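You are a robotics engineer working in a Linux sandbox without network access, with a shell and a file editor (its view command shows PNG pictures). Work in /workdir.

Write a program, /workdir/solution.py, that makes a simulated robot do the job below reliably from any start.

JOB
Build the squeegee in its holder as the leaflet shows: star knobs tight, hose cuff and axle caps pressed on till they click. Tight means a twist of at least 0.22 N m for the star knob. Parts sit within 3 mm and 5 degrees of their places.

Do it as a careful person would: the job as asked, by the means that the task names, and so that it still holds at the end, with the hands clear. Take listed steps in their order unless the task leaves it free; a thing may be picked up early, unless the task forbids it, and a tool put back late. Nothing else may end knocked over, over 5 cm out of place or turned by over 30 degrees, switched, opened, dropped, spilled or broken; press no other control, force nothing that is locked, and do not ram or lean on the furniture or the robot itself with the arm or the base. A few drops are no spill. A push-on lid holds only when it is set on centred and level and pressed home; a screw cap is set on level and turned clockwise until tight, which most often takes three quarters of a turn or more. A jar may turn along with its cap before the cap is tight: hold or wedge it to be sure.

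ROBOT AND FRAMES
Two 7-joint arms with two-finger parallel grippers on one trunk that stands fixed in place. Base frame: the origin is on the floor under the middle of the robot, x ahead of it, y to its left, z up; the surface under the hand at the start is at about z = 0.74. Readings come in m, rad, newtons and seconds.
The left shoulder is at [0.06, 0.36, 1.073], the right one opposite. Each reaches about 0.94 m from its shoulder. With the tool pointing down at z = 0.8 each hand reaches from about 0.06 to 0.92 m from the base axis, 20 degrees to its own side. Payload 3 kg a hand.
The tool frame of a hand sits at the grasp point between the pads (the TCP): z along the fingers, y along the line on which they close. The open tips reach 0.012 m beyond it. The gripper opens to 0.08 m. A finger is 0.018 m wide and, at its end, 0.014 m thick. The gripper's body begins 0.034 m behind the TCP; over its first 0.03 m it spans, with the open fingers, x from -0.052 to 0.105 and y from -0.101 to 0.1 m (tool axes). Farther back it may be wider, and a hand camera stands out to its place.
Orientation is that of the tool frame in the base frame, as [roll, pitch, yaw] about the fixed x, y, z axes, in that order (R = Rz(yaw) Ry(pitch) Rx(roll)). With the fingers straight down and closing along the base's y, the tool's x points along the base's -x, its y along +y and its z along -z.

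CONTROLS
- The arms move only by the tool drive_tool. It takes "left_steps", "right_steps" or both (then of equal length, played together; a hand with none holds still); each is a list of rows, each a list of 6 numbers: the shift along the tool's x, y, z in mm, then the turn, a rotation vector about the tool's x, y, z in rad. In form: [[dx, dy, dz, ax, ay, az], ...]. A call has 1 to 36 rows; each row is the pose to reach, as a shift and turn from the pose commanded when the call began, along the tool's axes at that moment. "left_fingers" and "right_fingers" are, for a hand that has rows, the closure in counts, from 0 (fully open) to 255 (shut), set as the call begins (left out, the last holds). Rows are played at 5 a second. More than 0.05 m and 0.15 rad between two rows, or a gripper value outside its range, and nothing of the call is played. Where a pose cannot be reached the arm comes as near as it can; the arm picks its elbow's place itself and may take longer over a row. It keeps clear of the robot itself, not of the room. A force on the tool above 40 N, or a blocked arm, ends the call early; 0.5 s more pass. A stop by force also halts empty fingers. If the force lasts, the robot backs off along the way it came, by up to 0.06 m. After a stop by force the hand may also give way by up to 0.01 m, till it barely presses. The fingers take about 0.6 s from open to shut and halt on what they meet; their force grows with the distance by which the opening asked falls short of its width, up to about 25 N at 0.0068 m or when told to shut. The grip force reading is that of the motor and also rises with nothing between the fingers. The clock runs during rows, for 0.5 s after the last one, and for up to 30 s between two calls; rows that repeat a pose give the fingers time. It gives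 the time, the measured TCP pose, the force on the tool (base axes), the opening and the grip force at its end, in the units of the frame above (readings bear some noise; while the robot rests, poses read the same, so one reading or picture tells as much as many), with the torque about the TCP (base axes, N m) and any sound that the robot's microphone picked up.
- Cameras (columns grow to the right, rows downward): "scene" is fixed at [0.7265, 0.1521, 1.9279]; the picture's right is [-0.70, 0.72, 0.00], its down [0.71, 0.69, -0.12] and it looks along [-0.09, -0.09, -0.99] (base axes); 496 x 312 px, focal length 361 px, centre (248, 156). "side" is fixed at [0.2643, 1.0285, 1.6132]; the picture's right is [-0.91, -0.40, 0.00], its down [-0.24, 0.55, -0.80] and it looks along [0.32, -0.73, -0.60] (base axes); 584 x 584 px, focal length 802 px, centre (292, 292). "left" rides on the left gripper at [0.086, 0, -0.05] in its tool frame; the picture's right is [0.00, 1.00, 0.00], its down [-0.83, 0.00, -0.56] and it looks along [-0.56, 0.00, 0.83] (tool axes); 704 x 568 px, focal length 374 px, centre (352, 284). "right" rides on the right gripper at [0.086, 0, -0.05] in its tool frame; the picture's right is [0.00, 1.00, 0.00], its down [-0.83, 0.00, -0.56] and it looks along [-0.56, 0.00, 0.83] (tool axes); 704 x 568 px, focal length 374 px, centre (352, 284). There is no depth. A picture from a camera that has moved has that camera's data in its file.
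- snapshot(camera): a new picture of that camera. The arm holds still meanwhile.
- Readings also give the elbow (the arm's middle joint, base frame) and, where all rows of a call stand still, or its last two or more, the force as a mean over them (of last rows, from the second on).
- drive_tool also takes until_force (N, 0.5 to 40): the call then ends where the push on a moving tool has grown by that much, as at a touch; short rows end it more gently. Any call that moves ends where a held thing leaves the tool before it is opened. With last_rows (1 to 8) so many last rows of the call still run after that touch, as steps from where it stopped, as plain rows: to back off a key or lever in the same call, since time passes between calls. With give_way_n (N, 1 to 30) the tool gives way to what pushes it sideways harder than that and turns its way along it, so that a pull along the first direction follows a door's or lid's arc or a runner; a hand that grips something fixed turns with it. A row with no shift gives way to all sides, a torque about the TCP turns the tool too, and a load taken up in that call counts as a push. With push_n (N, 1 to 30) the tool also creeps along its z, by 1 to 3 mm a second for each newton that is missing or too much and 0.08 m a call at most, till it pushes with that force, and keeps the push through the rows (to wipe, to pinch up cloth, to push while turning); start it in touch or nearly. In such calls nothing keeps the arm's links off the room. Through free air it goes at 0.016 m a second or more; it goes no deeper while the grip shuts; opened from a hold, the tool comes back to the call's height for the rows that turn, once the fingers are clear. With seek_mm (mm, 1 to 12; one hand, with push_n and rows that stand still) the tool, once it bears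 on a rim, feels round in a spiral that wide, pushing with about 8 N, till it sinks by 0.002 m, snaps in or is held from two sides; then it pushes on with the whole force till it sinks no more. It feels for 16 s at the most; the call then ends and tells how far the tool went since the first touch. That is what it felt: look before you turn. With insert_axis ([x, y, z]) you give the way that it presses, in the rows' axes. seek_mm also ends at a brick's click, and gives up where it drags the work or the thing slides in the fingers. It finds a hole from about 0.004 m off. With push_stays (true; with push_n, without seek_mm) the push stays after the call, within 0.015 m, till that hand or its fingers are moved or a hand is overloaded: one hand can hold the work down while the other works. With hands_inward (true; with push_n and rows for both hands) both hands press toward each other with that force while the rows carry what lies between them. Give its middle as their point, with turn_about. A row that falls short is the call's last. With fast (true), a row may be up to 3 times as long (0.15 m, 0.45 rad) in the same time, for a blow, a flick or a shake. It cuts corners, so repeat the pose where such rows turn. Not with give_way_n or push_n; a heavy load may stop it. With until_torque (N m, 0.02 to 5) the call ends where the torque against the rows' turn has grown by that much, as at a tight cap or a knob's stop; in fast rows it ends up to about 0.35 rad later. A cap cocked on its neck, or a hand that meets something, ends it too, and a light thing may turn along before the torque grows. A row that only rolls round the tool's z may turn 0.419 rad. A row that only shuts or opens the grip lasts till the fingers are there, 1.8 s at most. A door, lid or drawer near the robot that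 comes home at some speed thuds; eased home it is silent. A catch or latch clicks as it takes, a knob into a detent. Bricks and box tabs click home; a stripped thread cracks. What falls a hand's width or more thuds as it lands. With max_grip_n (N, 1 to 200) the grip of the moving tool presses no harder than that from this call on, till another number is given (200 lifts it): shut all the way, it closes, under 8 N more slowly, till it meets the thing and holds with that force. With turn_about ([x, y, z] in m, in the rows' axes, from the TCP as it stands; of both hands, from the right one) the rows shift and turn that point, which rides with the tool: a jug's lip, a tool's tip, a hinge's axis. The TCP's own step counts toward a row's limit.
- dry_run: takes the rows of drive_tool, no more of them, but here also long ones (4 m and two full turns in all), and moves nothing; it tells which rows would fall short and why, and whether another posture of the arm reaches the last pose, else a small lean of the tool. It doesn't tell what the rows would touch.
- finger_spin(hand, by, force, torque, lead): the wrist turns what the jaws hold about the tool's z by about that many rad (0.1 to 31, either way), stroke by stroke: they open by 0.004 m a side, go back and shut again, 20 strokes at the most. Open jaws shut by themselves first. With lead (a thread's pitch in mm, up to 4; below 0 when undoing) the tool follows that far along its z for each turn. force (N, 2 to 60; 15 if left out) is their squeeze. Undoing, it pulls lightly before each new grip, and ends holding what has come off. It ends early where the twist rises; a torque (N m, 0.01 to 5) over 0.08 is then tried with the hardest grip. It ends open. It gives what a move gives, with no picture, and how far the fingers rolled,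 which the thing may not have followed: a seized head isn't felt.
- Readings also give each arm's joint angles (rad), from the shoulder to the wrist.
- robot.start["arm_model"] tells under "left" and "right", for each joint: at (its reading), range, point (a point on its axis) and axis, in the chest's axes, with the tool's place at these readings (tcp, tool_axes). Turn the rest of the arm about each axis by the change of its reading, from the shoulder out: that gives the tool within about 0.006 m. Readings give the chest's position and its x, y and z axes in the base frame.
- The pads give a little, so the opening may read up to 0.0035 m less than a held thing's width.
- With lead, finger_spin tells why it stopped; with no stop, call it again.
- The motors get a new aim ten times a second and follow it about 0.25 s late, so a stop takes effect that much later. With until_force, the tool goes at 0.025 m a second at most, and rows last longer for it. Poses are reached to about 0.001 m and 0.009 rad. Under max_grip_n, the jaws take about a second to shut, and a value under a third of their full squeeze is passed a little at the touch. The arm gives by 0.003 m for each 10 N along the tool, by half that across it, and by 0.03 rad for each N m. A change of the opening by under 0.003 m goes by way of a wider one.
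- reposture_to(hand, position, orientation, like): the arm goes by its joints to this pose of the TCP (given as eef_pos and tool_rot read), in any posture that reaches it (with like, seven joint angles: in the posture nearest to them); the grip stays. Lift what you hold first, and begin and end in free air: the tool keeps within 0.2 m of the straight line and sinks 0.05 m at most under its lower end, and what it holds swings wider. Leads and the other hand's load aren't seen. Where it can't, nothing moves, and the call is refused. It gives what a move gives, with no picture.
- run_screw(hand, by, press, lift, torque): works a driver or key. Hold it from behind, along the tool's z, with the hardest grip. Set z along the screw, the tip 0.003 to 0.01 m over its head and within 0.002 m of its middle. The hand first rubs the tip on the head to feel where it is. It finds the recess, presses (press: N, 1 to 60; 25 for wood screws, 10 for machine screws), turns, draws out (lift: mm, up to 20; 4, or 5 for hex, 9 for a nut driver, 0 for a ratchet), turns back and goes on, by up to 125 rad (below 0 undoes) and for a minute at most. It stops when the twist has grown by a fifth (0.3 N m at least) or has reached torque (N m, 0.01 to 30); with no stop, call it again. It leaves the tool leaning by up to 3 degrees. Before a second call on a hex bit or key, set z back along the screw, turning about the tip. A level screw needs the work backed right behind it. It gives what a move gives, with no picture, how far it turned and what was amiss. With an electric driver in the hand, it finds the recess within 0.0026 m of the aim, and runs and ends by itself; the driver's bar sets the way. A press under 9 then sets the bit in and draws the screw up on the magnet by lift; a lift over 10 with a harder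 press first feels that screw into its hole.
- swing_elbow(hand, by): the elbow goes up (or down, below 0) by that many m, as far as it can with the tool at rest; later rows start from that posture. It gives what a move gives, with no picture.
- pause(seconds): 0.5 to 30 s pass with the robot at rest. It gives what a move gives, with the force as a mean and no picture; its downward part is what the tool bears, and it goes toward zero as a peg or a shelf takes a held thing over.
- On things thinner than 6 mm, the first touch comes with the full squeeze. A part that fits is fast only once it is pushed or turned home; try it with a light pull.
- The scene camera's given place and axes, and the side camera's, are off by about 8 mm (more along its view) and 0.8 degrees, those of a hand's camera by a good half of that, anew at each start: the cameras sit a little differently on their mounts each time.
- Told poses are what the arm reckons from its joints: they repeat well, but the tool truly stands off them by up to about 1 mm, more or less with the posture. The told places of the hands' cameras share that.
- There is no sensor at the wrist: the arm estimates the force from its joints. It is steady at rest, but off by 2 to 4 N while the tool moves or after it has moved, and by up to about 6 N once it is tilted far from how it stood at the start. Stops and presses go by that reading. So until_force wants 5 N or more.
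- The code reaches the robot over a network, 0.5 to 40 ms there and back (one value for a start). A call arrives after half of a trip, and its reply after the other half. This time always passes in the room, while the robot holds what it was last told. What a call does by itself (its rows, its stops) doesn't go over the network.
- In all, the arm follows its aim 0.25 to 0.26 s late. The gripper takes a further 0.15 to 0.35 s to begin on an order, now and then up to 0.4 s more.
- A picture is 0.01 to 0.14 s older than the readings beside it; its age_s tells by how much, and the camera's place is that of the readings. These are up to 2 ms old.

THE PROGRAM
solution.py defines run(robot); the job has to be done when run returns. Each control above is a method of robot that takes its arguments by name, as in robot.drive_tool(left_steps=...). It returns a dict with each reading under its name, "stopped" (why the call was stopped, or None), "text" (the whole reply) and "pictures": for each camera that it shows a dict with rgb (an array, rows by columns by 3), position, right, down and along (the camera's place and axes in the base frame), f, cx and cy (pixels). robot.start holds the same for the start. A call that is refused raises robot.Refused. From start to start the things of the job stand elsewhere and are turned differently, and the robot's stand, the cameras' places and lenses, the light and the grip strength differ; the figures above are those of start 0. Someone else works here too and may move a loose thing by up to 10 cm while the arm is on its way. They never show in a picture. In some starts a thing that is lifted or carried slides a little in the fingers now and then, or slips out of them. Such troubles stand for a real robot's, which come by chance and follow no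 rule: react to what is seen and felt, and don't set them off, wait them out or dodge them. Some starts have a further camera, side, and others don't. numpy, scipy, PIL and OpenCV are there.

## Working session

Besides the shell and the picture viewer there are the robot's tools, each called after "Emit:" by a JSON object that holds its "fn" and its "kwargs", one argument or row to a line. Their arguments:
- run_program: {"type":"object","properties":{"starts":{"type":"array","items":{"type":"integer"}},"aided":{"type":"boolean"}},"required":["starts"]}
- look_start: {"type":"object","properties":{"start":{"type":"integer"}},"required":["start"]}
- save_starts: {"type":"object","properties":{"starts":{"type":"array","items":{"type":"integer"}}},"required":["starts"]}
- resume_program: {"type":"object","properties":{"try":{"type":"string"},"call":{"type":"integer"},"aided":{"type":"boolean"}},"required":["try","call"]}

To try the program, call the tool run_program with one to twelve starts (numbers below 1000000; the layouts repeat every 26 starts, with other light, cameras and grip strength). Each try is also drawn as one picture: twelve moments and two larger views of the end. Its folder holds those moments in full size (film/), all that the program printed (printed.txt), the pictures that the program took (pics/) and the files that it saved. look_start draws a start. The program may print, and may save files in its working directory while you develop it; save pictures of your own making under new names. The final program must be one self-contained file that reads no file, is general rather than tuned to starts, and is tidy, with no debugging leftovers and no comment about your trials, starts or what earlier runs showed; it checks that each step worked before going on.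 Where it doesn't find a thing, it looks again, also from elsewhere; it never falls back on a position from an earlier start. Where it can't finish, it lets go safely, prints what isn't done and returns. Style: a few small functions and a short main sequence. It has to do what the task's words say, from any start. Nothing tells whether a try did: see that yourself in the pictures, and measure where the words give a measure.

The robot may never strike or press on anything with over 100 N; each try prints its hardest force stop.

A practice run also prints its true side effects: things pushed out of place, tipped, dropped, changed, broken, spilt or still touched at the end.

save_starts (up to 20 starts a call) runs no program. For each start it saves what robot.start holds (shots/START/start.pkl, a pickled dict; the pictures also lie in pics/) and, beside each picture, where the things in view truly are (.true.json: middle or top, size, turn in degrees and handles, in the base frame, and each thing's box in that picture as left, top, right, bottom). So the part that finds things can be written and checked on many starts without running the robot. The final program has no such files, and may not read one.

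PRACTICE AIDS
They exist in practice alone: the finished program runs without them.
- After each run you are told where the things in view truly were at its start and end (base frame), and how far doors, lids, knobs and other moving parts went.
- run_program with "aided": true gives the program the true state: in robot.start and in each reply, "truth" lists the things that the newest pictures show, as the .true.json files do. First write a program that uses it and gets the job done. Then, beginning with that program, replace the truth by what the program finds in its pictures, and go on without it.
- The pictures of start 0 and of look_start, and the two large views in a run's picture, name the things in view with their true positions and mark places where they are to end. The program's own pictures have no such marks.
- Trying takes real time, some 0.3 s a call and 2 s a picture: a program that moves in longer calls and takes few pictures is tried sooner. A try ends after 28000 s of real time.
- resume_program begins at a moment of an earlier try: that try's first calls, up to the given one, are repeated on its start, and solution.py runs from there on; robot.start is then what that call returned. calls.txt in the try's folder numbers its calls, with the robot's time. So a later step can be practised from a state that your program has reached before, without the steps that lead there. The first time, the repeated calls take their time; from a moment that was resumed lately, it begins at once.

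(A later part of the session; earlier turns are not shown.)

Emit:
{"fn": "run_program", "kwargs": {
  "starts": [174,176,177,179,181,159,160,163,169,172,157,165],
  "aided": false
}}

```text
start 174: the program ran to its end; ended at 1683 s after 774 calls; force stops 0; side effects: none; picture: runs/033_start174/film.png
truly, at the start (base frame, m): notched rubber strip middle [0.655, 0.063, 0.764], turned -89.0 degrees; plain rubber strip middle [0.575, 0.063, 0.764], turned -90.0 degrees; clamp cover middle [0.72, 0.05, 0.744], turned -90.0 degrees; thick washer middle [0.786, 0.387, 0.744], turned 4.0 degrees; thick washer middle [0.645, 0.408, 0.744], turned -180.0 degrees; thick washer middle [0.632, -0.141, 0.744], turned 76.0 degrees; thick washer middle [0.621, -0.215, 0.744], turned 22.0 degrees; flanged bush middle [0.751, 0.581, 0.75], turned -173.0 degrees; bumper wheel middle [0.841, 0.303, 0.748], turned -133.0 degrees; flanged bush middle [0.642, -0.39, 0.75], turned 119.0 degrees; bumper wheel middle [0.721, -0.259, 0.748], turned -158.0 degrees; neck seal middle [0.74, 0.312, 0.744], turned -92.0 degrees; debris grid middle [0.77, -0.151, 0.749], turned 174.0 degrees; star knob middle [0.713, 0.252, 0.753], turned 8.0 degrees; star knob middle [0.623, 0.348, 0.753], turned 84.0 degrees; star knob middle [0.687, -0.164, 0.753], turned -29.0 degrees
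truly, at the end (base frame, m): notched rubber strip middle [0.839, 0.051, 0.776], turned -90.0 degrees; plain rubber strip middle [0.795, 0.05, 0.776], turned -90.0 degrees; clamp cover middle [0.817, 0.05, 0.805], turned -90.0 degrees; thick washer middle [0.808, 0.11, 0.814], turned -19.0 degrees; thick washer middle [0.82, 0.185, 0.814], turned 148.0 degrees; thick washer middle [0.808, -0.011, 0.814], turned 82.0 degrees; thick washer middle [0.82, -0.085, 0.814], turned 20.0 degrees; flanged bush middle [0.84, 0.255, 0.802], turned -155.0 degrees; bumper wheel middle [0.84, 0.255, 0.803], turned -17.0 degrees; flanged bush middle [0.84, -0.155, 0.802], turned 94.0 degrees; bumper wheel middle [0.84, -0.155, 0.803], turned 147.0 degrees; neck seal middle [0.805, 0.049, 0.814], turned -102.0 degrees; debris grid middle [0.805, 0.05, 0.839], turned -174.0 degrees; star knob middle [0.808, 0.11, 0.831], turned -47.0 degrees; star knob middle [0.82, 0.185, 0.831], turned 31.0 degrees; star knob middle [0.808, -0.01, 0.831], turned -120.0 degrees
The squeegee is built.

start 176: the program ran to its end; ended at 1733 s after 797 calls; force stops 0; side effects: none; picture: runs/033_start176/film.png
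truly, at the start (base frame, m): notched rubber strip middle [0.657, 0.05, 0.764], turned -90.0 degrees; plain rubber strip middle [0.612, 0.05, 0.764], turned -90.0 degrees; clamp cover middle [0.732, 0.097, 0.744], turned -91.0 degrees; thick washer middle [0.564, 0.071, 0.744], turned 113.0 degrees; thick washer middle [0.73, 0.457, 0.744], turned 158.0 degrees; thick washer middle [0.831, -0.235, 0.744], turned 62.0 degrees; thick washer middle [0.769, -0.121, 0.744], turned 128.0 degrees; flanged bush middle [0.658, 0.291, 0.75], turned 158.0 degrees; bumper wheel middle [0.866, 0.323, 0.748], turned 94.0 degrees; flanged bush middle [0.596, -0.394, 0.75], turned -109.0 degrees; bumper wheel middle [0.634, -0.282, 0.748], turned -148.0 degrees; neck seal middle [0.707, 0.356, 0.744], turned 47.0 degrees; debris grid middle [0.654, -0.39, 0.749], turned -110.0 degrees; star knob middle [0.935, 0.394, 0.753], turned 62.0 degrees; star knob middle [0.604, 0.548, 0.753], turned -3.0 degrees; star knob middle [0.927, -0.262, 0.753], turned 121.0 degrees
truly, at the end (base frame, m): notched rubber strip middle [0.839, 0.051, 0.776], turned -90.0 degrees; plain rubber strip middle [0.795, 0.05, 0.776], turned -90.0 degrees; clamp cover middle [0.817, 0.049, 0.805], turned -90.0 degrees; thick washer middle [0.807, 0.109, 0.814], turned 122.0 degrees; thick washer middle [0.82, 0.184, 0.814], turned 124.0 degrees; thick washer middle [0.821, -0.085, 0.814], turned 39.0 degrees; thick washer middle [0.808, -0.011, 0.814], turned 129.0 degrees; flanged bush middle [0.84, 0.254, 0.802], turned -166.0 degrees; bumper wheel middle [0.84, 0.254, 0.803], turned -152.0 degrees; flanged bush middle [0.84, -0.155, 0.802], turned -134.0 degrees; bumper wheel middle [0.84, -0.155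, 0.803], turned 160.0 degrees; neck seal middle [0.804, 0.049, 0.814], turned 18.0 degrees; debris grid middle [0.805, 0.049, 0.839], turned -75.0 degrees; star knob middle [0.808, 0.11, 0.831], turned -9.0 degrees; star knob middle [0.821, 0.185, 0.831], turned -76.0 degrees; star knob middle [0.82, -0.086, 0.831], turned 26.0 degrees
The squeegee is built.

start 177: the program ran to its end; ended at 1805 s after 813 calls; force stops 0; side effects: none; picture: runs/033_start177/film.png
truly, at the start (base frame, m): notched rubber strip middle [0.657, 0.05, 0.764], turned -90.0 degrees; plain rubber strip middle [0.589, -0.053, 0.764], turned -89.0 degrees; clamp cover middle [0.726, 0.062, 0.744], turned -90.0 degrees; thick washer middle [0.694, 0.515, 0.744], turned -166.0 degrees; thick washer middle [0.901, 0.343, 0.744], turned 134.0 degrees; thick washer middle [0.598, -0.407, 0.744], turned 57.0 degrees; thick washer middle [0.651, -0.201, 0.744], turned -93.0 degrees; flanged bush middle [0.667, 0.427, 0.75], turned 31.0 degrees; bumper wheel middle [0.696, 0.317, 0.748], turned -6.0 degrees; flanged bush middle [0.774, -0.425, 0.75], turned -2.0 degrees; bumper wheel middle [0.748, -0.201, 0.748], turned -71.0 degrees; neck seal middle [0.744, 0.46, 0.744], turned 97.0 degrees; debris grid middle [0.698, -0.384, 0.749], turned -124.0 degrees; star knob middle [0.675, 0.577, 0.753], turned -19.0 degrees; star knob middle [0.776, 0.344, 0.753], turned -100.0 degrees; star knob middle [0.726, -0.305, 0.753], turned 2.0 degrees
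truly, at the end (base frame, m): notched rubber strip middle [0.839, 0.05, 0.776], turned -90.0 degrees; plain rubber strip middle [0.795, 0.049, 0.776], turned -90.0 degrees; clamp cover middle [0.817, 0.049, 0.805], turned -90.0 degrees; thick washer middle [0.82, 0.185, 0.814], turned 152.0 degrees; thick washer middle [0.808, 0.11, 0.814], turned 105.0 degrees; thick washer middle [0.821, -0.086, 0.814], turned 81.0 degrees; thick washer middle [0.809, -0.011, 0.814], turned -79.0 degrees; flanged bush middle [0.84, 0.254, 0.802], turned 53.0 degrees; bumper wheel middle [0.84, 0.254, 0.803], turned 45.0 degrees; flanged bush middle [0.841, -0.155, 0.802], turned -29.0 degrees; bumper wheel middle [0.842, -0.155, 0.803], turned -119.0 degrees; neck seal middle [0.804, 0.05, 0.814], turned 72.0 degrees; debris grid middle [0.805, 0.049, 0.839], turned -93.0 degrees; star knob middle [0.82, 0.185, 0.831], turned -128.0 degrees; star knob middle [0.808, 0.11, 0.831], turned -120.0 degrees; star knob middle [0.808, -0.01, 0.831], turned -22.0 degrees
Setback: the plain rubber strip is not where it was.
The squeegee is built.

start 179: the program ran to its end; ended at 1817 s after 827 calls; force stops 1, the hardest at 40 N; side effects: none; picture: runs/033_start179/film.png
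truly, at the start (base frame, m): notched rubber strip middle [0.657, 0.1, 0.764], turned -90.0 degrees; plain rubber strip middle [0.612, 0.1, 0.764], turned -90.0 degrees; clamp cover middle [0.732, 0.136, 0.744], turned -91.0 degrees; thick washer middle [0.633, 0.607, 0.744], turned 3.0 degrees; thick washer middle [0.61, 0.423, 0.744], turned 13.0 degrees; thick washer middle [0.667, -0.362, 0.744], turned -79.0 degrees; thick washer middle [0.688, -0.298, 0.744], turned -71.0 degrees; flanged bush middle [0.566, 0.232, 0.75], turned 86.0 degrees; bumper wheel middle [0.735, 0.362, 0.748], turned 27.0 degrees; flanged bush middle [0.597, -0.218, 0.75], turned 106.0 degrees; bumper wheel middle [0.705, -0.122, 0.748], turned -96.0 degrees; neck seal middle [0.718, 0.48, 0.744], turned -12.0 degrees; debris grid middle [0.585, -0.27, 0.749], turned 80.0 degrees; star knob middle [0.592, 0.353, 0.753], turned 157.0 degrees; star knob middle [0.839, 0.383, 0.753], turned 105.0 degrees; star knob middle [0.705, -0.21, 0.753], turned 94.0 degrees
truly, at the end (base frame, m): notched rubber strip middle [0.84, 0.101, 0.776], turned -90.0 degrees; plain rubber strip middle [0.796, 0.101, 0.776], turned -90.0 degrees; clamp cover middle [0.816, 0.1, 0.805], turned -90.0 degrees; thick washer middle [0.82, 0.234, 0.814], turned -44.0 degrees; thick washer middle [0.807, 0.159, 0.814], turned -15.0 degrees; thick washer middle [0.821, -0.036, 0.814], turned -58.0 degrees; thick washer middle [0.807, 0.04, 0.814], turned -53.0 degrees; flanged bush middle [0.841, 0.305, 0.802], turned 131.0 degrees; bumper wheel middle [0.841, 0.305, 0.803], turned 87.0 degrees; flanged bush middle [0.841, -0.105, 0.802], turned 60.0 degrees; bumper wheel middle [0.841, -0.105, 0.803],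 turned 148.0 degrees; neck seal middle [0.805, 0.1, 0.814], turned -39.0 degrees; debris grid middle [0.805, 0.1, 0.839], turned 112.0 degrees; star knob middle [0.808, 0.16, 0.831], turned 93.0 degrees; star knob middle [0.821, 0.235, 0.831], turned 22.0 degrees; star knob middle [0.808, 0.04, 0.831], turned 23.0 degrees
Setback: a star knob is not where it was.
Setback: the right hand was stopped: stopped in row 14 (right hand): the held thing left the tool; the commanded pose is now the measured one.
The squeegee is built.

start 181: the program ran to its end; ended at 2145 s after 965 calls; force stops 1, the hardest at 40 N; side effects: none; picture: runs/033_start181/film.png
truly, at the start (base frame, m): notched rubber strip middle [0.657, 0.0, 0.764], turned -90.0 degrees; plain rubber strip middle [0.59, 0.021, 0.764], turned -90.0 degrees; clamp cover middle [0.72, 0.0, 0.744], turned -90.0 degrees; thick washer middle [0.857, 0.245, 0.744], turned 33.0 degrees; thick washer middle [0.62, 0.241, 0.744], turned -126.0 degrees; thick washer middle [0.633, -0.457, 0.744], turned -81.0 degrees; thick washer middle [0.809, -0.221, 0.744], turned 62.0 degrees; flanged bush middle [0.804, 0.434, 0.75], turned -172.0 degrees; bumper wheel middle [0.654, 0.336, 0.748], turned 139.0 degrees; flanged bush middle [0.844, -0.379, 0.75], turned -23.0 degrees; bumper wheel middle [0.868, -0.295, 0.748], turned -115.0 degrees; neck seal middle [0.864, 0.335, 0.744], turned -93.0 degrees; debris grid middle [0.724, -0.411, 0.749], turned -132.0 degrees; star knob middle [0.707, 0.213, 0.753], turned 144.0 degrees; star knob middle [0.77, 0.232, 0.753], turned 79.0 degrees; star knob middle [0.861, -0.085, 0.753], turned 147.0 degrees
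truly, at the end (base frame, m): notched rubber strip middle [0.84, -0.001, 0.776], turned -90.0 degrees; plain rubber strip middle [0.795, 0.001, 0.776], turned -90.0 degrees; clamp cover middle [0.817, 0.0, 0.805], turned -90.0 degrees; thick washer middle [0.821, 0.135, 0.814], turned 94.0 degrees; thick washer middle [0.808, 0.06, 0.814], turned -133.0 degrees; thick washer middle [0.821, -0.135, 0.814], turned -65.0 degrees; thick washer middle [0.808, -0.06, 0.814], turned -3.0 degrees; flanged bush middle [0.84, 0.205, 0.802], turned -57.0 degrees; bumper wheel middle [0.84, 0.204, 0.803], turned -173.0 degrees; flanged bush middle [0.842, -0.205, 0.802], turned 35.0 degrees; bumper wheel middle [0.842, -0.205, 0.803], turned -123.0 degrees; neck seal middle [0.805, 0.0, 0.814], turned -119.0 degrees; debris grid middle [0.805, 0.0, 0.839], turned -97.0 degrees; star knob middle [0.82, 0.135, 0.831], turned 32.0 degrees; star knob middle [0.808, 0.06, 0.831], turned -56.0 degrees; star knob middle [0.821, -0.135, 0.831], turned 27.0 degrees
Setback: a star knob is not where it was.
Setback: the squeegee body did not go on.
Setback: the left hand was stopped: stopped in row 5 (left hand): the force on the tool passed its limit at 40 N (the readings are from after the stop); the commanded pose is now the measured one.
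Setback: the left hand was stopped: stopped in row 13 (left hand): the held thing left the tool; the commanded pose is now the measured one.
Setback: the right hand was stopped: stopped in row 11 (right hand): the held thing left the tool; the commanded pose is now the measured one.
Setback: the flanged bush has slid in the fingers.
The squeegee is built.

start 159: the program ran to its end; ended at 1953 s after 892 calls; force stops 0; side effects: none; picture: runs/033_start159/film.png
truly, at the start (base frame, m): notched rubber strip middle [0.657, 0.1, 0.764], turned -90.0 degrees; plain rubber strip middle [0.612, 0.1, 0.764], turned -90.0 degrees; clamp cover middle [0.736, 0.116, 0.744], turned -90.0 degrees; thick washer middle [0.565, 0.209, 0.744], turned 2.0 degrees; thick washer middle [0.728, 0.344, 0.744], turned 105.0 degrees; thick washer middle [0.616, -0.223, 0.744], turned -87.0 degrees; thick washer middle [0.565, 0.023, 0.744], turned 123.0 degrees; flanged bush middle [0.639, 0.404, 0.75], turned -17.0 degrees; bumper wheel middle [0.636, 0.475, 0.748], turned 63.0 degrees; flanged bush middle [0.917, -0.151, 0.75], turned -53.0 degrees; bumper wheel middle [0.738, -0.157, 0.748], turned 79.0 degrees; neck seal middle [0.754, 0.495, 0.744], turned 173.0 degrees; debris grid middle [0.675, -0.271, 0.749], turned 45.0 degrees; star knob middle [0.834, 0.428, 0.753], turned 42.0 degrees; star knob middle [0.618, 0.342, 0.753], turned 58.0 degrees; star knob middle [0.658, -0.141, 0.753], turned 111.0 degrees
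truly, at the end (base frame, m): notched rubber strip middle [0.839, 0.101, 0.776], turned -90.0 degrees; plain rubber strip middle [0.795, 0.101, 0.776], turned -90.0 degrees; clamp cover middle [0.817, 0.1, 0.805], turned -90.0 degrees; thick washer middle [0.808, 0.16, 0.814], turned -7.0 degrees; thick washer middle [0.82, 0.235, 0.814], turned 79.0 degrees; thick washer middle [0.82, -0.036, 0.814], turned -85.0 degrees; thick washer middle [0.808, 0.039, 0.814], turned 123.0 degrees; flanged bush middle [0.841, 0.304, 0.802], turned 10.0 degrees; bumper wheel middle [0.841, 0.304, 0.803], turned 100.0 degrees; bumper wheel middle [0.841, -0.105, 0.803], turned 20.0 degrees; neck seal middle [0.805, 0.1, 0.814], turned 145.0 degrees; debris grid middle [0.804, 0.1, 0.839], turned 68.0 degrees; star knob middle [0.82, 0.235, 0.831], turned -8.0 degrees; star knob middle [0.808, 0.16, 0.831], turned -12.0 degrees; star knob middle [0.808, 0.04, 0.831], turned 50.0 degrees; star knob middle [0.821, -0.035, 0.831], turned -115.0 degrees
Setback: the left hand was stopped: stopped in row 8 (left hand): the held thing left the tool; the commanded pose is now the measured one.
Setback: the star knob has slid in the fingers.
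The squeegee is built.

start 160: the program ran to its end; ended at 1766 s after 780 calls; force stops 0; side effects: none; picture: runs/033_start160/film.png
truly, at the start (base frame, m): notched rubber strip middle [0.7, 0.015, 0.764], turned -90.0 degrees; plain rubber strip middle [0.641, 0.001, 0.764], turned -87.0 degrees; clamp cover middle [0.783, -0.015, 0.744], turned -91.0 degrees; thick washer middle [0.659, 0.331, 0.744], turned 154.0 degrees; thick washer middle [0.692, 0.42, 0.744], turned -151.0 degrees; thick washer middle [0.7, -0.19, 0.744], turned -86.0 degrees; thick washer middle [0.643, -0.333, 0.744], turned 77.0 degrees; flanged bush middle [0.733, 0.277, 0.75], turned -100.0 degrees; bumper wheel middle [0.817, 0.239, 0.748], turned -30.0 degrees; flanged bush middle [0.724, -0.395, 0.75], turned 42.0 degrees; bumper wheel middle [0.723, -0.3, 0.748], turned -126.0 degrees; neck seal middle [0.838, 0.426, 0.744], turned 76.0 degrees; debris grid middle [0.675, -0.407, 0.749], turned 165.0 degrees; star knob middle [0.678, 0.258, 0.753], turned 13.0 degrees; star knob middle [0.842, 0.324, 0.753], turned 118.0 degrees; star knob middle [0.811, -0.385, 0.753], turned -4.0 degrees
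truly, at the end (base frame, m): notched rubber strip middle [0.889, 0.0, 0.776], turned -90.0 degrees; plain rubber strip middle [0.845, 0.0, 0.776], turned -90.0 degrees; clamp cover middle [0.867, 0.0, 0.805], turned -90.0 degrees; thick washer middle [0.858, 0.059, 0.814], turned 134.0 degrees; thick washer middle [0.869, 0.135, 0.814], turned 177.0 degrees; thick washer middle [0.858, -0.061, 0.814], turned -85.0 degrees; thick washer middle [0.871, -0.135, 0.814], turned 124.0 degrees; flanged bush middle [0.89, 0.205, 0.802], turned -122.0 degrees; bumper wheel middle [0.891, 0.205, 0.803], turned -77.0 degrees; flanged bush middle [0.891, -0.205, 0.802], turned 76.0 degrees; bumper wheel middle [0.891, -0.205, 0.803], turned -99.0 degrees; neck seal middle [0.855, 0.0, 0.814], turned 43.0 degrees; debris grid middle [0.855, 0.0, 0.839], turned -171.0 degrees; star knob middle [0.858, 0.06, 0.831], turned -102.0 degrees; star knob middle [0.87, 0.135, 0.831], turned 32.0 degrees; star knob middle [0.871, -0.135, 0.831], turned -35.0 degrees
Setback: the debris grid did not go on.
Setback: the left hand was stopped: stopped in row 10 (left hand): the held thing left the tool; the commanded pose is now the measured one.
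The squeegee is built.

start 163: the program ran to its end; ended at 326 s after 140 calls; force stops 0; side effects: none; picture: runs/033_start163/film.png
truly, at the start (base frame, m): notched rubber strip middle [0.657, 0.0, 0.764], turned -90.0 degrees; plain rubber strip middle [0.603, 0.0, 0.764], turned -91.0 degrees; clamp cover middle [0.72, 0.0, 0.744], turned -90.0 degrees; thick washer middle [0.662, 0.407, 0.744], turned -56.0 degrees; thick washer middle [0.743, 0.229, 0.744], turned -98.0 degrees; thick washer middle [0.723, -0.207, 0.744], turned -110.0 degrees; thick washer middle [0.684, -0.416, 0.744], turned 73.0 degrees; flanged bush middle [0.695, 0.501, 0.75], turned 145.0 degrees; bumper wheel middle [0.737, 0.29, 0.748], turned 170.0 degrees; flanged bush middle [0.59, -0.24, 0.75], turned -2.0 degrees; bumper wheel middle [0.645, -0.55, 0.748], turned 162.0 degrees; neck seal middle [0.844, 0.27, 0.744], turned 53.0 degrees; debris grid middle [0.824, -0.223, 0.749], turned 90.0 degrees; star knob middle [0.781, 0.403, 0.753], turned 110.0 degrees; star knob middle [0.599, 0.462, 0.753], turned -95.0 degrees; star knob middle [0.898, -0.257, 0.753], turned -88.0 degrees
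truly, at the end (base frame, m): notched rubber strip middle [0.657, 0.0, 0.764], turned -90.0 degrees; plain rubber strip middle [0.603, 0.0, 0.764], turned -91.0 degrees; clamp cover middle [0.72, 0.0, 0.744], turned -90.0 degrees; thick washer middle [0.662, 0.407, 0.744], turned -56.0 degrees; thick washer middle [0.656, 0.329, 0.744], turned -16.0 degrees; thick washer middle [0.723, -0.207, 0.744], turned -110.0 degrees; thick washer middle [0.684, -0.416, 0.744], turned 73.0 degrees; flanged bush middle [0.695, 0.501, 0.75], turned 145.0 degrees; bumper wheel middle [0.746, 0.33, 0.748], turned 176.0 degrees; flanged bush middle [0.59, -0.24, 0.75], turned -2.0 degrees; bumper wheel middle [0.645, -0.55, 0.748], turned 162.0 degrees; neck seal middle [0.844, 0.27, 0.744], turned 53.0 degrees; debris grid middle [0.656, -0.329, 0.749], turned 66.0 degrees; star knob middle [0.781, 0.403, 0.753], turned 110.0 degrees; star knob middle [0.599, 0.462, 0.753], turned -95.0 degrees; star knob middle [0.715, -0.479, 0.753], turned -109.0 degrees
Setback: the left hand was stopped: out of reach.
Setback: the left hand was stopped: out of reach.
Setback: the left hand was stopped: out of reach.
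Setback: the left hand was stopped: out of reach.
Setback: the left hand was stopped: out of reach.
Setback: the left hand was stopped: out of reach.
Setback: the left hand was stopped: out of reach.
Setback: the left hand was stopped: out of reach.
Not done: plain rubber strip, notched rubber strip, clamp cover, thick washer, thick washer, thick washer, thick washer, star knob, star knob, star knob, star knob, debris grid, neck seal, hose cuff, flanged bush, flanged bush, bumper wheel, bumper wheel, axle cap, axle cap

start 169: the program ran to its end; ended at 1864 s after 832 calls; force stops 0; side effects: none; picture: runs/033_start169/film.png
truly, at the start (base frame, m): notched rubber strip middle [0.707, 0.0, 0.764], turned -90.0 degrees; plain rubber strip middle [0.662, 0.0, 0.764], turned -90.0 degrees; clamp cover middle [0.788, 0.011, 0.744], turned -94.0 degrees; thick washer middle [0.847, 0.213, 0.744], turned 169.0 degrees; thick washer middle [0.727, 0.393, 0.744], turned -31.0 degrees; thick washer middle [0.866, -0.272, 0.744], turned -151.0 degrees; thick washer middle [0.827, -0.414, 0.744], turned 71.0 degrees; flanged bush middle [0.827, 0.449, 0.75], turned -114.0 degrees; bumper wheel middle [0.735, 0.265, 0.748], turned 138.0 degrees; flanged bush middle [0.696, -0.413, 0.75], turned -80.0 degrees; bumper wheel middle [0.779, -0.312, 0.748], turned -148.0 degrees; neck seal middle [0.834, 0.361, 0.744], turned 57.0 degrees; debris grid middle [0.648, -0.255, 0.749], turned 101.0 degrees; star knob middle [0.729, 0.45, 0.753], turned -43.0 degrees; star knob middle [0.653, 0.216, 0.753], turned -104.0 degrees; star knob middle [0.766, -0.204, 0.753], turned 102.0 degrees
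truly, at the end (base frame, m): notched rubber strip middle [0.889, 0.0, 0.776], turned -90.0 degrees; plain rubber strip middle [0.845, 0.0, 0.776], turned -90.0 degrees; clamp cover middle [0.867, -0.001, 0.805], turned -90.0 degrees; thick washer middle [0.871, 0.135, 0.814], turned -63.0 degrees; thick washer middle [0.857, -0.06, 0.814], turned -159.0 degrees; thick washer middle [0.871, -0.135, 0.814], turned 80.0 degrees; flanged bush middle [0.891, 0.204, 0.802], turned -147.0 degrees; bumper wheel middle [0.891, 0.204, 0.803], turned 70.0 degrees; flanged bush middle [0.89, -0.205, 0.802], turned -45.0 degrees; bumper wheel middle [0.89, -0.206, 0.803], turned -76.0 degrees; neck seal middle [0.855, 0.0, 0.814], turned 39.0 degrees; debris grid middle [0.855, 0.0, 0.839], turned 114.0 degrees; star knob middle [0.871, 0.135, 0.831], turned -124.0 degrees; star knob middle [0.858, 0.06, 0.831], turned 164.0 degrees; star knob middle [0.858, -0.06, 0.831], turned 13.0 degrees; star knob middle [0.87, -0.135, 0.831], turned -116.0 degrees
Setback: a thick washer is not where it was.
The squeegee is built.

start 172: the program ran to its end; ended at 2267 s after 1081 calls; force stops 0; side effects: none; picture: runs/033_start172/film.png
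truly, at the start (base frame, m): notched rubber strip middle [0.653, -0.081, 0.764], turned -90.0 degrees; plain rubber strip middle [0.594, -0.095, 0.764], turned -92.0 degrees; clamp cover middle [0.72, -0.05, 0.744], turned -90.0 degrees; thick washer middle [0.67, 0.15, 0.744], turned 136.0 degrees; thick washer middle [0.648, 0.438, 0.744], turned -28.0 degrees; thick washer middle [0.812, -0.394, 0.744], turned -156.0 degrees; thick washer middle [0.613, -0.306, 0.744], turned 151.0 degrees; flanged bush middle [0.673, 0.251, 0.75], turned -149.0 degrees; bumper wheel middle [0.731, 0.163, 0.748], turned -87.0 degrees; flanged bush middle [0.892, -0.386, 0.75], turned -161.0 degrees; bumper wheel middle [0.792, -0.293, 0.748], turned 167.0 degrees; neck seal middle [0.713, 0.349, 0.744], turned -34.0 degrees; debris grid middle [0.785, -0.479, 0.749], turned -81.0 degrees; star knob middle [0.735, 0.254, 0.753], turned 12.0 degrees; star knob middle [0.587, 0.114, 0.753], turned -77.0 degrees; star knob middle [0.627, -0.371, 0.753], turned -165.0 degrees
truly, at the end (base frame, m): notched rubber strip middle [0.839, -0.05, 0.776], turned -90.0 degrees; plain rubber strip middle [0.795, -0.051, 0.776], turned -90.0 degrees; clamp cover middle [0.817, -0.051, 0.805], turned -90.0 degrees; thick washer middle [0.809, 0.009, 0.814], turned 114.0 degrees; thick washer middle [0.821, 0.085, 0.814], turned -60.0 degrees; thick washer middle [0.821, -0.185, 0.814], turned -147.0 degrees; thick washer middle [0.808, -0.11, 0.814], turned 148.0 degrees; flanged bush middle [0.842, 0.155, 0.802], turned -111.0 degrees; bumper wheel middle [0.842, 0.155, 0.803], turned -178.0 degrees; flanged bush middle [0.84, -0.256, 0.802], turned 171.0 degrees; bumper wheel middle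 [0.841, -0.255, 0.803], turned -136.0 degrees; neck seal middle [0.805, -0.051, 0.814], turned -62.0 degrees; debris grid middle [0.805, -0.05, 0.839], turned -42.0 degrees; star knob middle [0.821, 0.085, 0.831], turned -66.0 degrees; star knob middle [0.808, 0.01, 0.831], turned 151.0 degrees; star knob middle [0.808, -0.11, 0.831], turned 86.0 degrees
Setback: a axle cap is not where it was.
Setback: the hands can't get at a axle cap.
Setback: the hands can't get at a axle cap.
Setback: the hands can't get at a axle cap.
Setback: the hands can't get at a axle cap.
Setback: the hands can't get at a axle cap.
Setback: the hands can't get at a axle cap.
Setback: the hands can't get at a axle cap.
Setback: the hands can't get at a axle cap.
Setback: the hands can't get at a axle cap.
Setback: the hands can't get at a axle cap.
Setback: the hands can't get at a axle cap.
Setback: the hands can't get at a axle cap.
Setback: the hands can't get at a axle cap.
Setback: the hands can't get at a axle cap.
Setback: the hands can't get at a axle cap.
Not done: axle cap, axle cap

start 157: the program ran to its end; ended at 2685 s after 1257 calls; force stops 0; side effects: none; picture: runs/033_start157/film.png
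truly, at the start (base frame, m): notched rubber strip middle [0.657, -0.077, 0.764], turned -90.0 degrees; plain rubber strip middle [0.602, -0.032, 0.764], turned -89.0 degrees; clamp cover middle [0.733, -0.053, 0.744], turned -89.0 degrees; thick washer middle [0.625, 0.424, 0.744], turned 2.0 degrees; thick washer middle [0.683, 0.204, 0.744], turned 137.0 degrees; thick washer middle [0.777, -0.271, 0.744], turned -158.0 degrees; thick washer middle [0.676, -0.482, 0.744], turned 13.0 degrees; flanged bush middle [0.652, 0.484, 0.75], turned -83.0 degrees; bumper wheel middle [0.762, 0.2, 0.748], turned 156.0 degrees; flanged bush middle [0.861, -0.319, 0.75], turned 39.0 degrees; bumper wheel middle [0.669, -0.398, 0.748], turned -109.0 degrees; neck seal middle [0.641, 0.276, 0.744], turned 59.0 degrees; debris grid middle [0.83, -0.427, 0.749], turned 103.0 degrees; star knob middle [0.626, 0.207, 0.753], turned -76.0 degrees; star knob middle [0.724, 0.29, 0.753], turned 113.0 degrees; star knob middle [0.725, -0.304, 0.753], turned -93.0 degrees
truly, at the end (base frame, m): notched rubber strip middle [0.839, -0.051, 0.776], turned -90.0 degrees; plain rubber strip middle [0.795, -0.05, 0.776], turned -90.0 degrees; clamp cover middle [0.817, -0.05, 0.805], turned -90.0 degrees; thick washer middle [0.82, 0.085, 0.814], turned -30.0 degrees; thick washer middle [0.807, 0.01, 0.814], turned 114.0 degrees; thick washer middle [0.807, -0.11, 0.814], turned -157.0 degrees; thick washer middle [0.82, -0.185, 0.814], turned 27.0 degrees; flanged bush middle [0.841, -0.256, 0.802], turned 173.0 degrees; bumper wheel middle [0.841, 0.155, 0.803], turned -156.0 degrees; flanged bush middle [0.84, 0.155, 0.802], turned 56.0 degrees; bumper wheel middle [0.841,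 -0.256, 0.803], turned -36.0 degrees; neck seal middle [0.805, -0.051, 0.814], turned 31.0 degrees; debris grid middle [0.805, -0.05, 0.839], turned 145.0 degrees; star knob middle [0.808, 0.01, 0.831], turned 175.0 degrees; star knob middle [0.82, 0.085, 0.831], turned 9.0 degrees; star knob middle [0.808, -0.11, 0.831], turned -172.0 degrees
Setback: the star knob has slid in the fingers.
Setback: the star knob has slid in the fingers.
Setback: the flanged bush has slid in the fingers.
Setback: no flanged bush was found.
Setback: no flanged bush was found.
Setback: no flanged bush was found.
Setback: no flanged bush was found.
The squeegee is built.

start 165: the program ran to its end; ended at 1773 s after 808 calls; force stops 0; side effects: none; picture: runs/033_start165/film.png
truly, at the start (base frame, m): notched rubber strip middle [0.657, 0.05, 0.764], turned -90.0 degrees; plain rubber strip middle [0.612, 0.05, 0.764], turned -90.0 degrees; clamp cover middle [0.72, 0.05, 0.744], turned -90.0 degrees; thick washer middle [0.771, 0.346, 0.744], turned 119.0 degrees; thick washer middle [0.611, 0.365, 0.744], turned -86.0 degrees; thick washer middle [0.565, -0.105, 0.744], turned -48.0 degrees; thick washer middle [0.587, -0.176, 0.744], turned -15.0 degrees; flanged bush middle [0.837, 0.543, 0.75], turned 48.0 degrees; bumper wheel middle [0.602, 0.521, 0.748], turned -24.0 degrees; flanged bush middle [0.802, -0.179, 0.75], turned -68.0 degrees; bumper wheel middle [0.616, -0.297, 0.748], turned 73.0 degrees; neck seal middle [0.726, 0.462, 0.744], turned 85.0 degrees; debris grid middle [0.842, -0.25, 0.749], turned 95.0 degrees; star knob middle [0.939, 0.343, 0.753], turned -49.0 degrees; star knob middle [0.688, 0.276, 0.753], turned -32.0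 degrees; star knob middle [0.697, -0.156, 0.753], turned -85.0 degrees
truly, at the end (base frame, m): notched rubber strip middle [0.839, 0.051, 0.776], turned -90.0 degrees; plain rubber strip middle [0.796, 0.05, 0.776], turned -90.0 degrees; clamp cover middle [0.818, 0.05, 0.805], turned -90.0 degrees; thick washer middle [0.807, 0.109, 0.814], turned 99.0 degrees; thick washer middle [0.82, 0.185, 0.814], turned -107.0 degrees; thick washer middle [0.808, -0.011, 0.814], turned -41.0 degrees; thick washer middle [0.82, -0.085, 0.814], turned -24.0 degrees; flanged bush middle [0.84, 0.255, 0.802], turned 63.0 degrees; bumper wheel middle [0.84, 0.256, 0.803], turned 25.0 degrees; flanged bush middle [0.842, -0.155, 0.802], turned -123.0 degrees; bumper wheel middle [0.842, -0.155, 0.803], turned 20.0 degrees; neck seal middle [0.805, 0.049, 0.814], turned 64.0 degrees; debris grid middle [0.805, 0.05, 0.839], turned 168.0 degrees; star knob middle [0.82, 0.185, 0.831], turned -138.0 degrees; star knob middle [0.808, 0.11, 0.831], turned -122.0 degrees; star knob middle [0.808, -0.01, 0.831], turned -174.0 degrees
Setback: the plain rubber strip is not where it was.
Setback: the debris grid did not go on.
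Setback: the left hand was stopped: stopped in row 22 (left hand): the held thing left the tool; the commanded pose is now the measured one.
The squeegee is built.
```

```bash
cd /workdir; ls runs/033_start163 runs/033_start172; cat runs/033_start163/printed.txt; cut -c1-220 runs/033_start163/calls.txt | sed -n '1,145p' | tail -75
```

```text
runs/033_start163:
calls.txt
film
film.png
pics
printed.txt
solution.py

runs/033_start172:
calls.txt
film
film.png
pics
printed.txt
solution.py
Setback: the left hand was stopped: out of reach.
Setback: the left hand was stopped: out of reach.
Setback: the left hand was stopped: out of reach.
Setback: the left hand was stopped: out of reach.
Setback: the left hand was stopped: out of reach.
Setback: the left hand was stopped: out of reach.
Setback: the left hand was stopped: out of reach.
Setback: the left hand was stopped: out of reach.
Not done: plain rubber strip, notched rubber strip, clamp cover, thick washer, thick washer, thick washer, thick washer, star knob, star knob, star knob, star knob, debris grid, neck seal, hose cuff, flanged bush, flanged bush, bumper wheel, bumper wheel, axle cap, axle cap
66 170.1 s snapshot
67 171.3 s drive_tool
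68 172.2 s drive_tool
69 174.5 s drive_tool
70 176.1 s drive_tool
71 178.6 s drive_tool
72 178.6 s snapshot
73 182.4 s drive_tool
74 182.4 s snapshot
75 183.8 s drive_tool
76 184.7 s drive_tool
77 190.2 s drive_tool
78 192.4 s drive_tool
79 193.7 s drive_tool
80 199.2 s drive_tool
81 203.5 s drive_tool
82 203.5 s snapshot
83 213.0 s drive_tool
84 216.8 s drive_tool
85 217.9 s drive_tool
86 218.8 s drive_tool
87 218.8 s snapshot
88 221.6 s drive_tool
89 222.5 s drive_tool
90 224.4 s drive_tool
91 226.0 s drive_tool
92 230.6 s drive_tool
93 232.1 s drive_tool
94 233.2 s drive_tool
95 234.5 s drive_tool
96 241.7 s drive_tool
97 242.8 s drive_tool
98 243.7 s drive_tool
99 243.7 s snapshot
100 247.6 s drive_tool
101 248.7 s drive_tool
102 249.6 s drive_tool
103 250.9 s drive_tool
104 252.0 s drive_tool
105 255.5 s drive_tool
106 257.0 s drive_tool
107 258.1 s drive_tool
108 259.4 s drive_tool
109 263.2 s drive_tool
110 266.7 s drive_tool
111 266.7 s snapshot
112 274.6 s drive_tool
113 279.4 s drive_tool
114 279.4 s snapshot
115 280.5 s drive_tool
116 281.4 s drive_tool
117 283.7 s drive_tool
118 285.3 s drive_tool
119 287.8 s drive_tool
120 287.8 s snapshot
121 292.4 s drive_tool
122 292.4 s snapshot
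123 293.9 s drive_tool
124 295.0 s drive_tool
125 296.3 s drive_tool
126 297.9 s drive_tool
127 310.4 s drive_tool
128 311.3 s drive_tool
129 312.5 s drive_tool
130 314.3 s drive_tool
131 315.6 s drive_tool
132 317.4 s drive_tool
133 318.5 s drive_tool
134 319.6 s drive_tool
135 320.7 s drive_tool
136 321.8 s drive_tool
137 322.9 s drive_tool
138 324.0 s drive_tool
139 325.1 s drive_tool
140 326.1 s drive_tool
```

View /workdir/runs/033_start163/film.png

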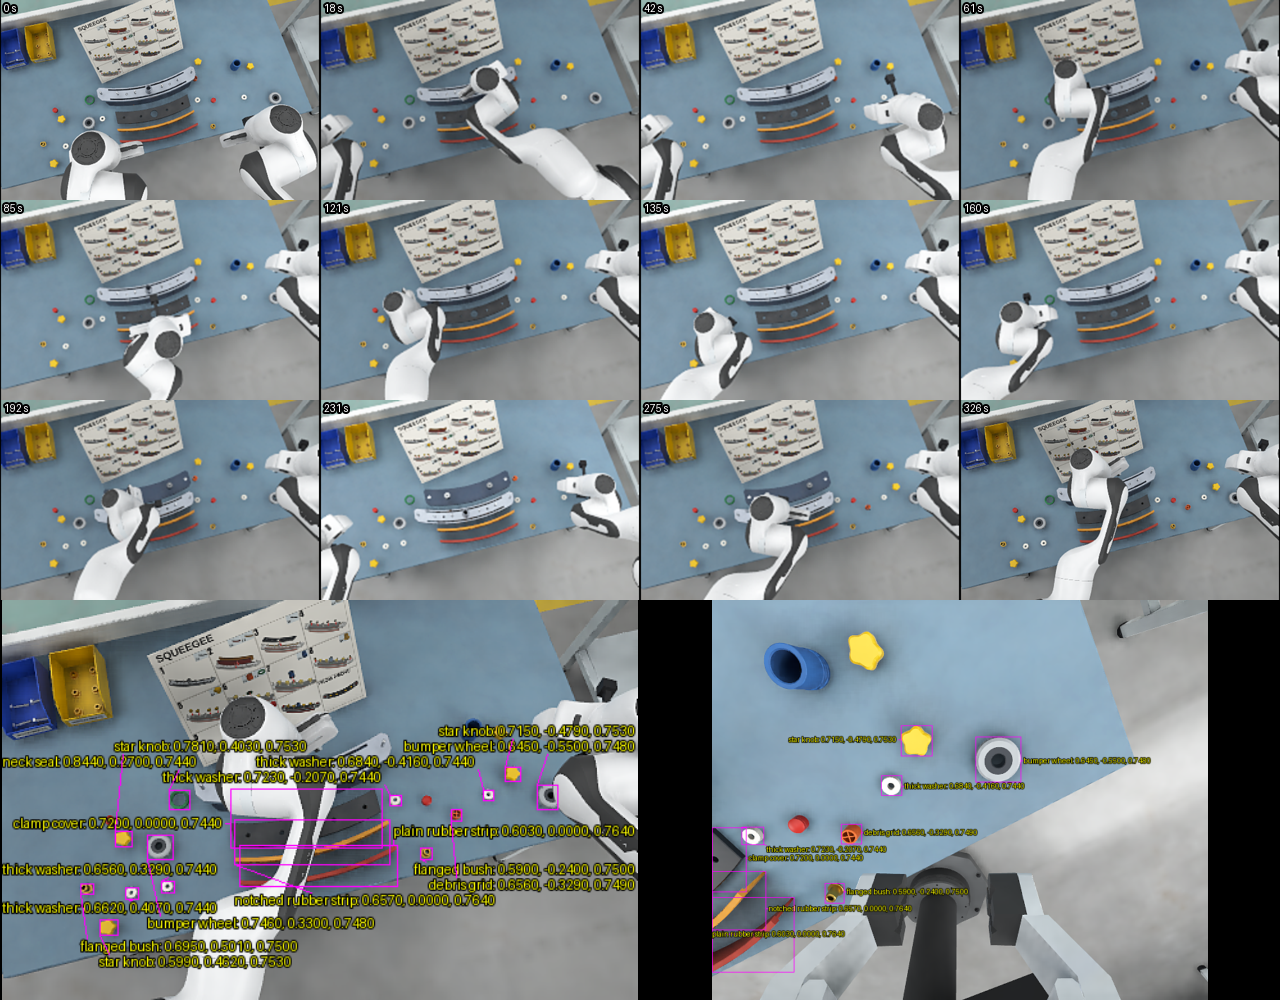

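View /workdir/runs/033_start172/film.png

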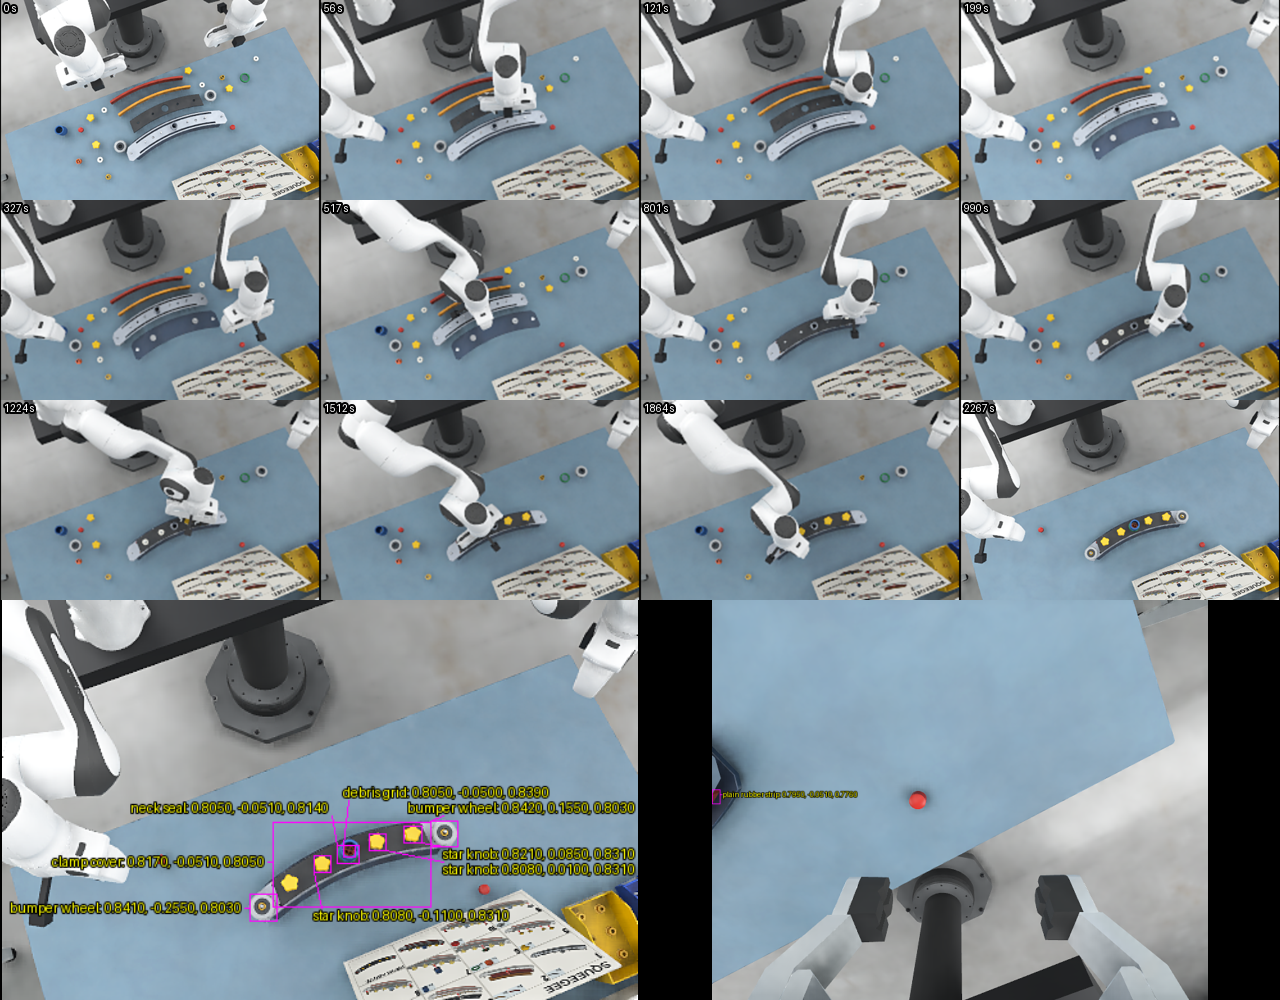

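```bash
cd /workdir; cat src/70_body.py src/80_run.py
```

```text
# ---------------------------------------------------------------- parts that the body hems in

def alone(job, body, steps=()):
    """The job as it would be with the body in this pose, these steps done and nothing else on the bench."""
    then = copy(job)
    then.body, then.loose, then.built = body, [], [Part(kind, seat) for _, kind, seat in steps]
    return then


def is_hemmed_in(job, part):
    """Whether there will be no firm hold on a part once the steps before its own are done."""
    last = max(index for index, (_, kind, _) in enumerate(STEPS) if kind is part.kind)
    planners = [Planner(alone(job, np.eye(4), STEPS[:last]), hand, part, STEPS[last][2]) for hand in job.hands]
    return all(planner.pick(hold, AWKWARD - cost).pose is None
               for planner in planners for hold, cost in firm_holds(part.kind))


def hemmed_in(job, side):
    """The parts that the body hems in on its left or its right half."""
    return [part for part in job.loose if part.kind in ROUND and not part.fallen
            and side * (part.pose - job.hands[0].body)[1, 3] > 0 and is_hemmed_in(job, part)]


def sight_body(job, hand):
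    """Looks where the body now is. Returns whether it is in its holder."""
    hand.travel(overlook(hand, (hand.body @ job.body)[:3, 3], 0.26), width=0.08)
    view = hand.look()
    pose, support = fit(view, BODY, hand.body, (0.002, 0.002, 0.002, 0.005, 0.005, 0.01), reaches=(4, 3, 2))
    if support < 0.45:
        pose, support = max((find_body(view, TABLE + z, 0.03) for z in (PLATE, PLATE_THICKNESS + COVER.height, 0.038)),
                            key=lambda result: result[1])
    if support < 0.4:
        raise Setback("the body was not seen clearly")
    off = untwist(inv(hand.body) @ pose)
    at_home = np.linalg.norm(off[:3]) < 0.004 and np.linalg.norm(off[3:]) < 0.03
    job.body = np.eye(4) if at_home else twist(off)
    return at_home


def neck_grip(job, hand, goal):
    """A grip on the neck that closes across the body as far as reach allows, so that the body can't nod."""
    start, relief = hand.body @ job.body, obstacles(job, hand)
    ways = product(np.arange(0, 2 * np.pi, np.pi / 18), np.arange(-0.4, 0.61, 0.1))
    for yaw, lean in sorted(ways, key=lambda way: abs(np.cos(way[0])) + 0.5 * abs(way[1])):
        grip = turn(z=yaw) @ hold_at(lean, (0, 0, 0.003), 0.02)
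        poses = [raised(place @ grip, by) for place in (start, goal) for by in (0, 0.06)]
        if hand.reaches(*poses) and relief.crowding(apply(start @ grip, hand_points(0.044))) < 1:
            return grip
    raise Setback("the hands can't get at the body")


def body_in_fingers(hand, held):
    """Measures how the body sits in the fingers. It may have turned about its neck."""
    view, pose = hand.look(), hand.pose @ held
    fits = [fit(view, BODY, pose @ turn(z=yaw), (0.001, 0.001, 0.002, 0.05, 0.02, 0.02)) for yaw in np.arange(-0.3, 0.31, 0.03)]
    pose, support = max(fits, key=lambda result: result[1])
    if support < 0.35:
        raise Setback("the body has slid in the fingers")
    return inv(hand.pose) @ pose


def hover(hand, held, place):
    """Holds the body over a place. If it has caught on a pin, it is levelled till it comes free."""
    over = at_height(place, OVER_PINS)
    for _ in range(4):
        hand.go(over @ inv(held), pace=0.008)
        hand.source, lag = place @ inv(held), distance(hand.pose, over @ inv(held))
        held = body_in_fingers(hand, held)
        if lag < 0.003 and abs(untwist(inv(over) @ hand.pose @ held)[3]) < 0.04:
            return held
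    raise Setback("the body hangs askew")


def move_body(job, hand, goal):
    """Carries the bare body off its pins or onto them. Returns whether it is then in its holder."""
    start, grip = hand.body @ job.body, neck_grip(job, hand, goal)
    hand.travel(raised(start @ grip, 0.04), width=0.044)
    start, _ = fit(hand.look(), BODY, start, (0.002, 0.002, 0.002, 0.005, 0.005, 0.01))
    hand.trim(raised(start @ grip, 0.03))
    if hand.feel(start @ grip):
        raise Setback("the fingers struck the body")
    hand.take(BODY)
    held = hover(hand, hover(hand, inv(hand.pose) @ start, start), goal)
    hand.trim(at_height(goal, OVER_PINS - 0.008) @ inv(held))
    lower(hand, BODY, goal @ inv(held), 0.005)
    hand.let_go()
    job.body = inv(hand.body) @ goal
    return sight_body(job, hand)


def clear_away(job, find, *details):
    """Sets parts out till no more are found."""
    for _ in range(8):
        parts = find(job, *details)
        if not parts:
            return
        make_room(job, parts[0])
    raise Setback("a part could not be cleared away")


def underneath(job, footprint):
    return [part for part in job.loose if part.kind in ROUND and footprint.rise(part.corners, 6) > 0.01]


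def lay_body_aside(job, side):
    """Lays the body on the cover, a little to one side, once the small parts there are out of its way."""
    cover = next((part for part in job.loose if part.kind is COVER), None) or find_arc(job, job.beside_body(), COVER)
    goal = raised(slid(cover.pose, cover.pose[1, 3] - job.hands[0].body[1, 3] - side * 0.04), COVER.height + PLATE_THICKNESS)
    clear_away(job, underneath, Relief([apply(goal, piece) for piece in BODY.pieces]))
    move_body(job, job.beside_body(), goal)


def clear_body(job):
    """Sets out the parts that lie under or behind the body, while it is bare and can be lifted off."""
    sight_body(job, job.beside_body())
    for side in (1, -1):
        if any(plan_carry(alone(job, job.body), job.hands, part).cost > AWKWARD for part in hemmed_in(job, side)):
            lay_body_aside(job, -side)
        clear_away(job, hemmed_in, side)


def seat_body(job):
    """Sees that the body is in its holder, and puts it back if it has been lifted off."""
    hand = job.beside_body()
    if not (sight_body(job, hand) or move_body(job, hand, hand.body)):
        raise Setback("the body did not go home")


# ---------------------------------------------------------------- the job

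STEPS = [(fit_strip, PLAIN, shift(SLOTS[0], 0, -0.04)),
         (fit_strip, NOTCHED, shift(SLOTS[1], 0, -0.04)),
         (fit_cover, COVER, shift(z=0.009)),
         *((fit_loose, WASHER, on_arc(y, 0.018)) for y in STUDS),
         *((fit_knob, KNOB, on_arc(y, 0.026)) for y in STUDS),
         (fit_loose, GRID, shift(z=0.038)),
         (fit_seal, SEAL, shift(z=0.018)),
         (fit_snap, CUFF, shift(z=0.0267)),
         *((fit_loose, BUSH, on_arc(y, 0.0)) for y in AXLES),
         *((fit_loose, WHEEL, on_arc(y, 0.0025)) for y in AXLES),
         *((fit_snap, CAP, on_arc(y, 0.021)) for y in AXLES)]


def put_back(hand):
    """Sets what the hand still holds down where it came from, and lifts the hand clear."""
    if hand.source is not None and hand.width > 0.003:
        hand.feel(raised(hand.aim, 0.01), force=30)
        if not hand.feel(at_height(hand.aim, max(hand.aim[2, 3], TRAVEL - 0.03)), force=15):
            with suppress(Setback):
                hand.travel(raised(hand.source, 0.02), height=TRAVEL - 0.03, pace=0.03)
            hand.feel(at_height(hand.aim, hand.source[2, 3] + 0.0005), pace=0.003)
    hand.let_go()


def recover(job):
    """Frees the hands and looks again where the part in work was last seen."""
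    for hand in job.hands:
        if hand.source is not None and hand.width < 0.003:
            job.missed = hand.pose[:2, 3]
        if hand.source is not None or hand.aim[2, 3] < TRAVEL:
            with suppress(Setback):
                put_back(hand)
    if job.missed is not None:
        scan(job, job.hands[int(job.missed[1] < 0)], *job.missed, 0.28)


def attempt(job, step, tries=8):
    """Does one step, beginning it afresh after a setback. Returns whether it worked."""
    job.tried = []
    for count in range(tries):
        job.missed, job.retrying = None, count > 0
        try:
            step(job)
            return True
        except (Setback, *MISFITS) as setback:
            print(f"Setback: {setback}.")
        with suppress(Setback, *MISFITS):
            recover(job)
    return False


def fit_next(job):
    step, kind, seat = job.todo[0]
    step(job, kind, seat)
    job.built.append(Part(kind, seat))
    del job.todo[0]


def run(robot):
    job = Job(robot)
    if attempt(job, survey):
        attempt(job, clear_body)
        if attempt(job, seat_body):
            while job.todo and attempt(job, fit_next):
                pass
    for hand in job.hands:
        with suppress(Setback):
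            hand.park()
    left = [kind.name for _, kind, _ in job.todo]
    print("Not done: " + ", ".join(left) if left else "The squeegee is built.")
```

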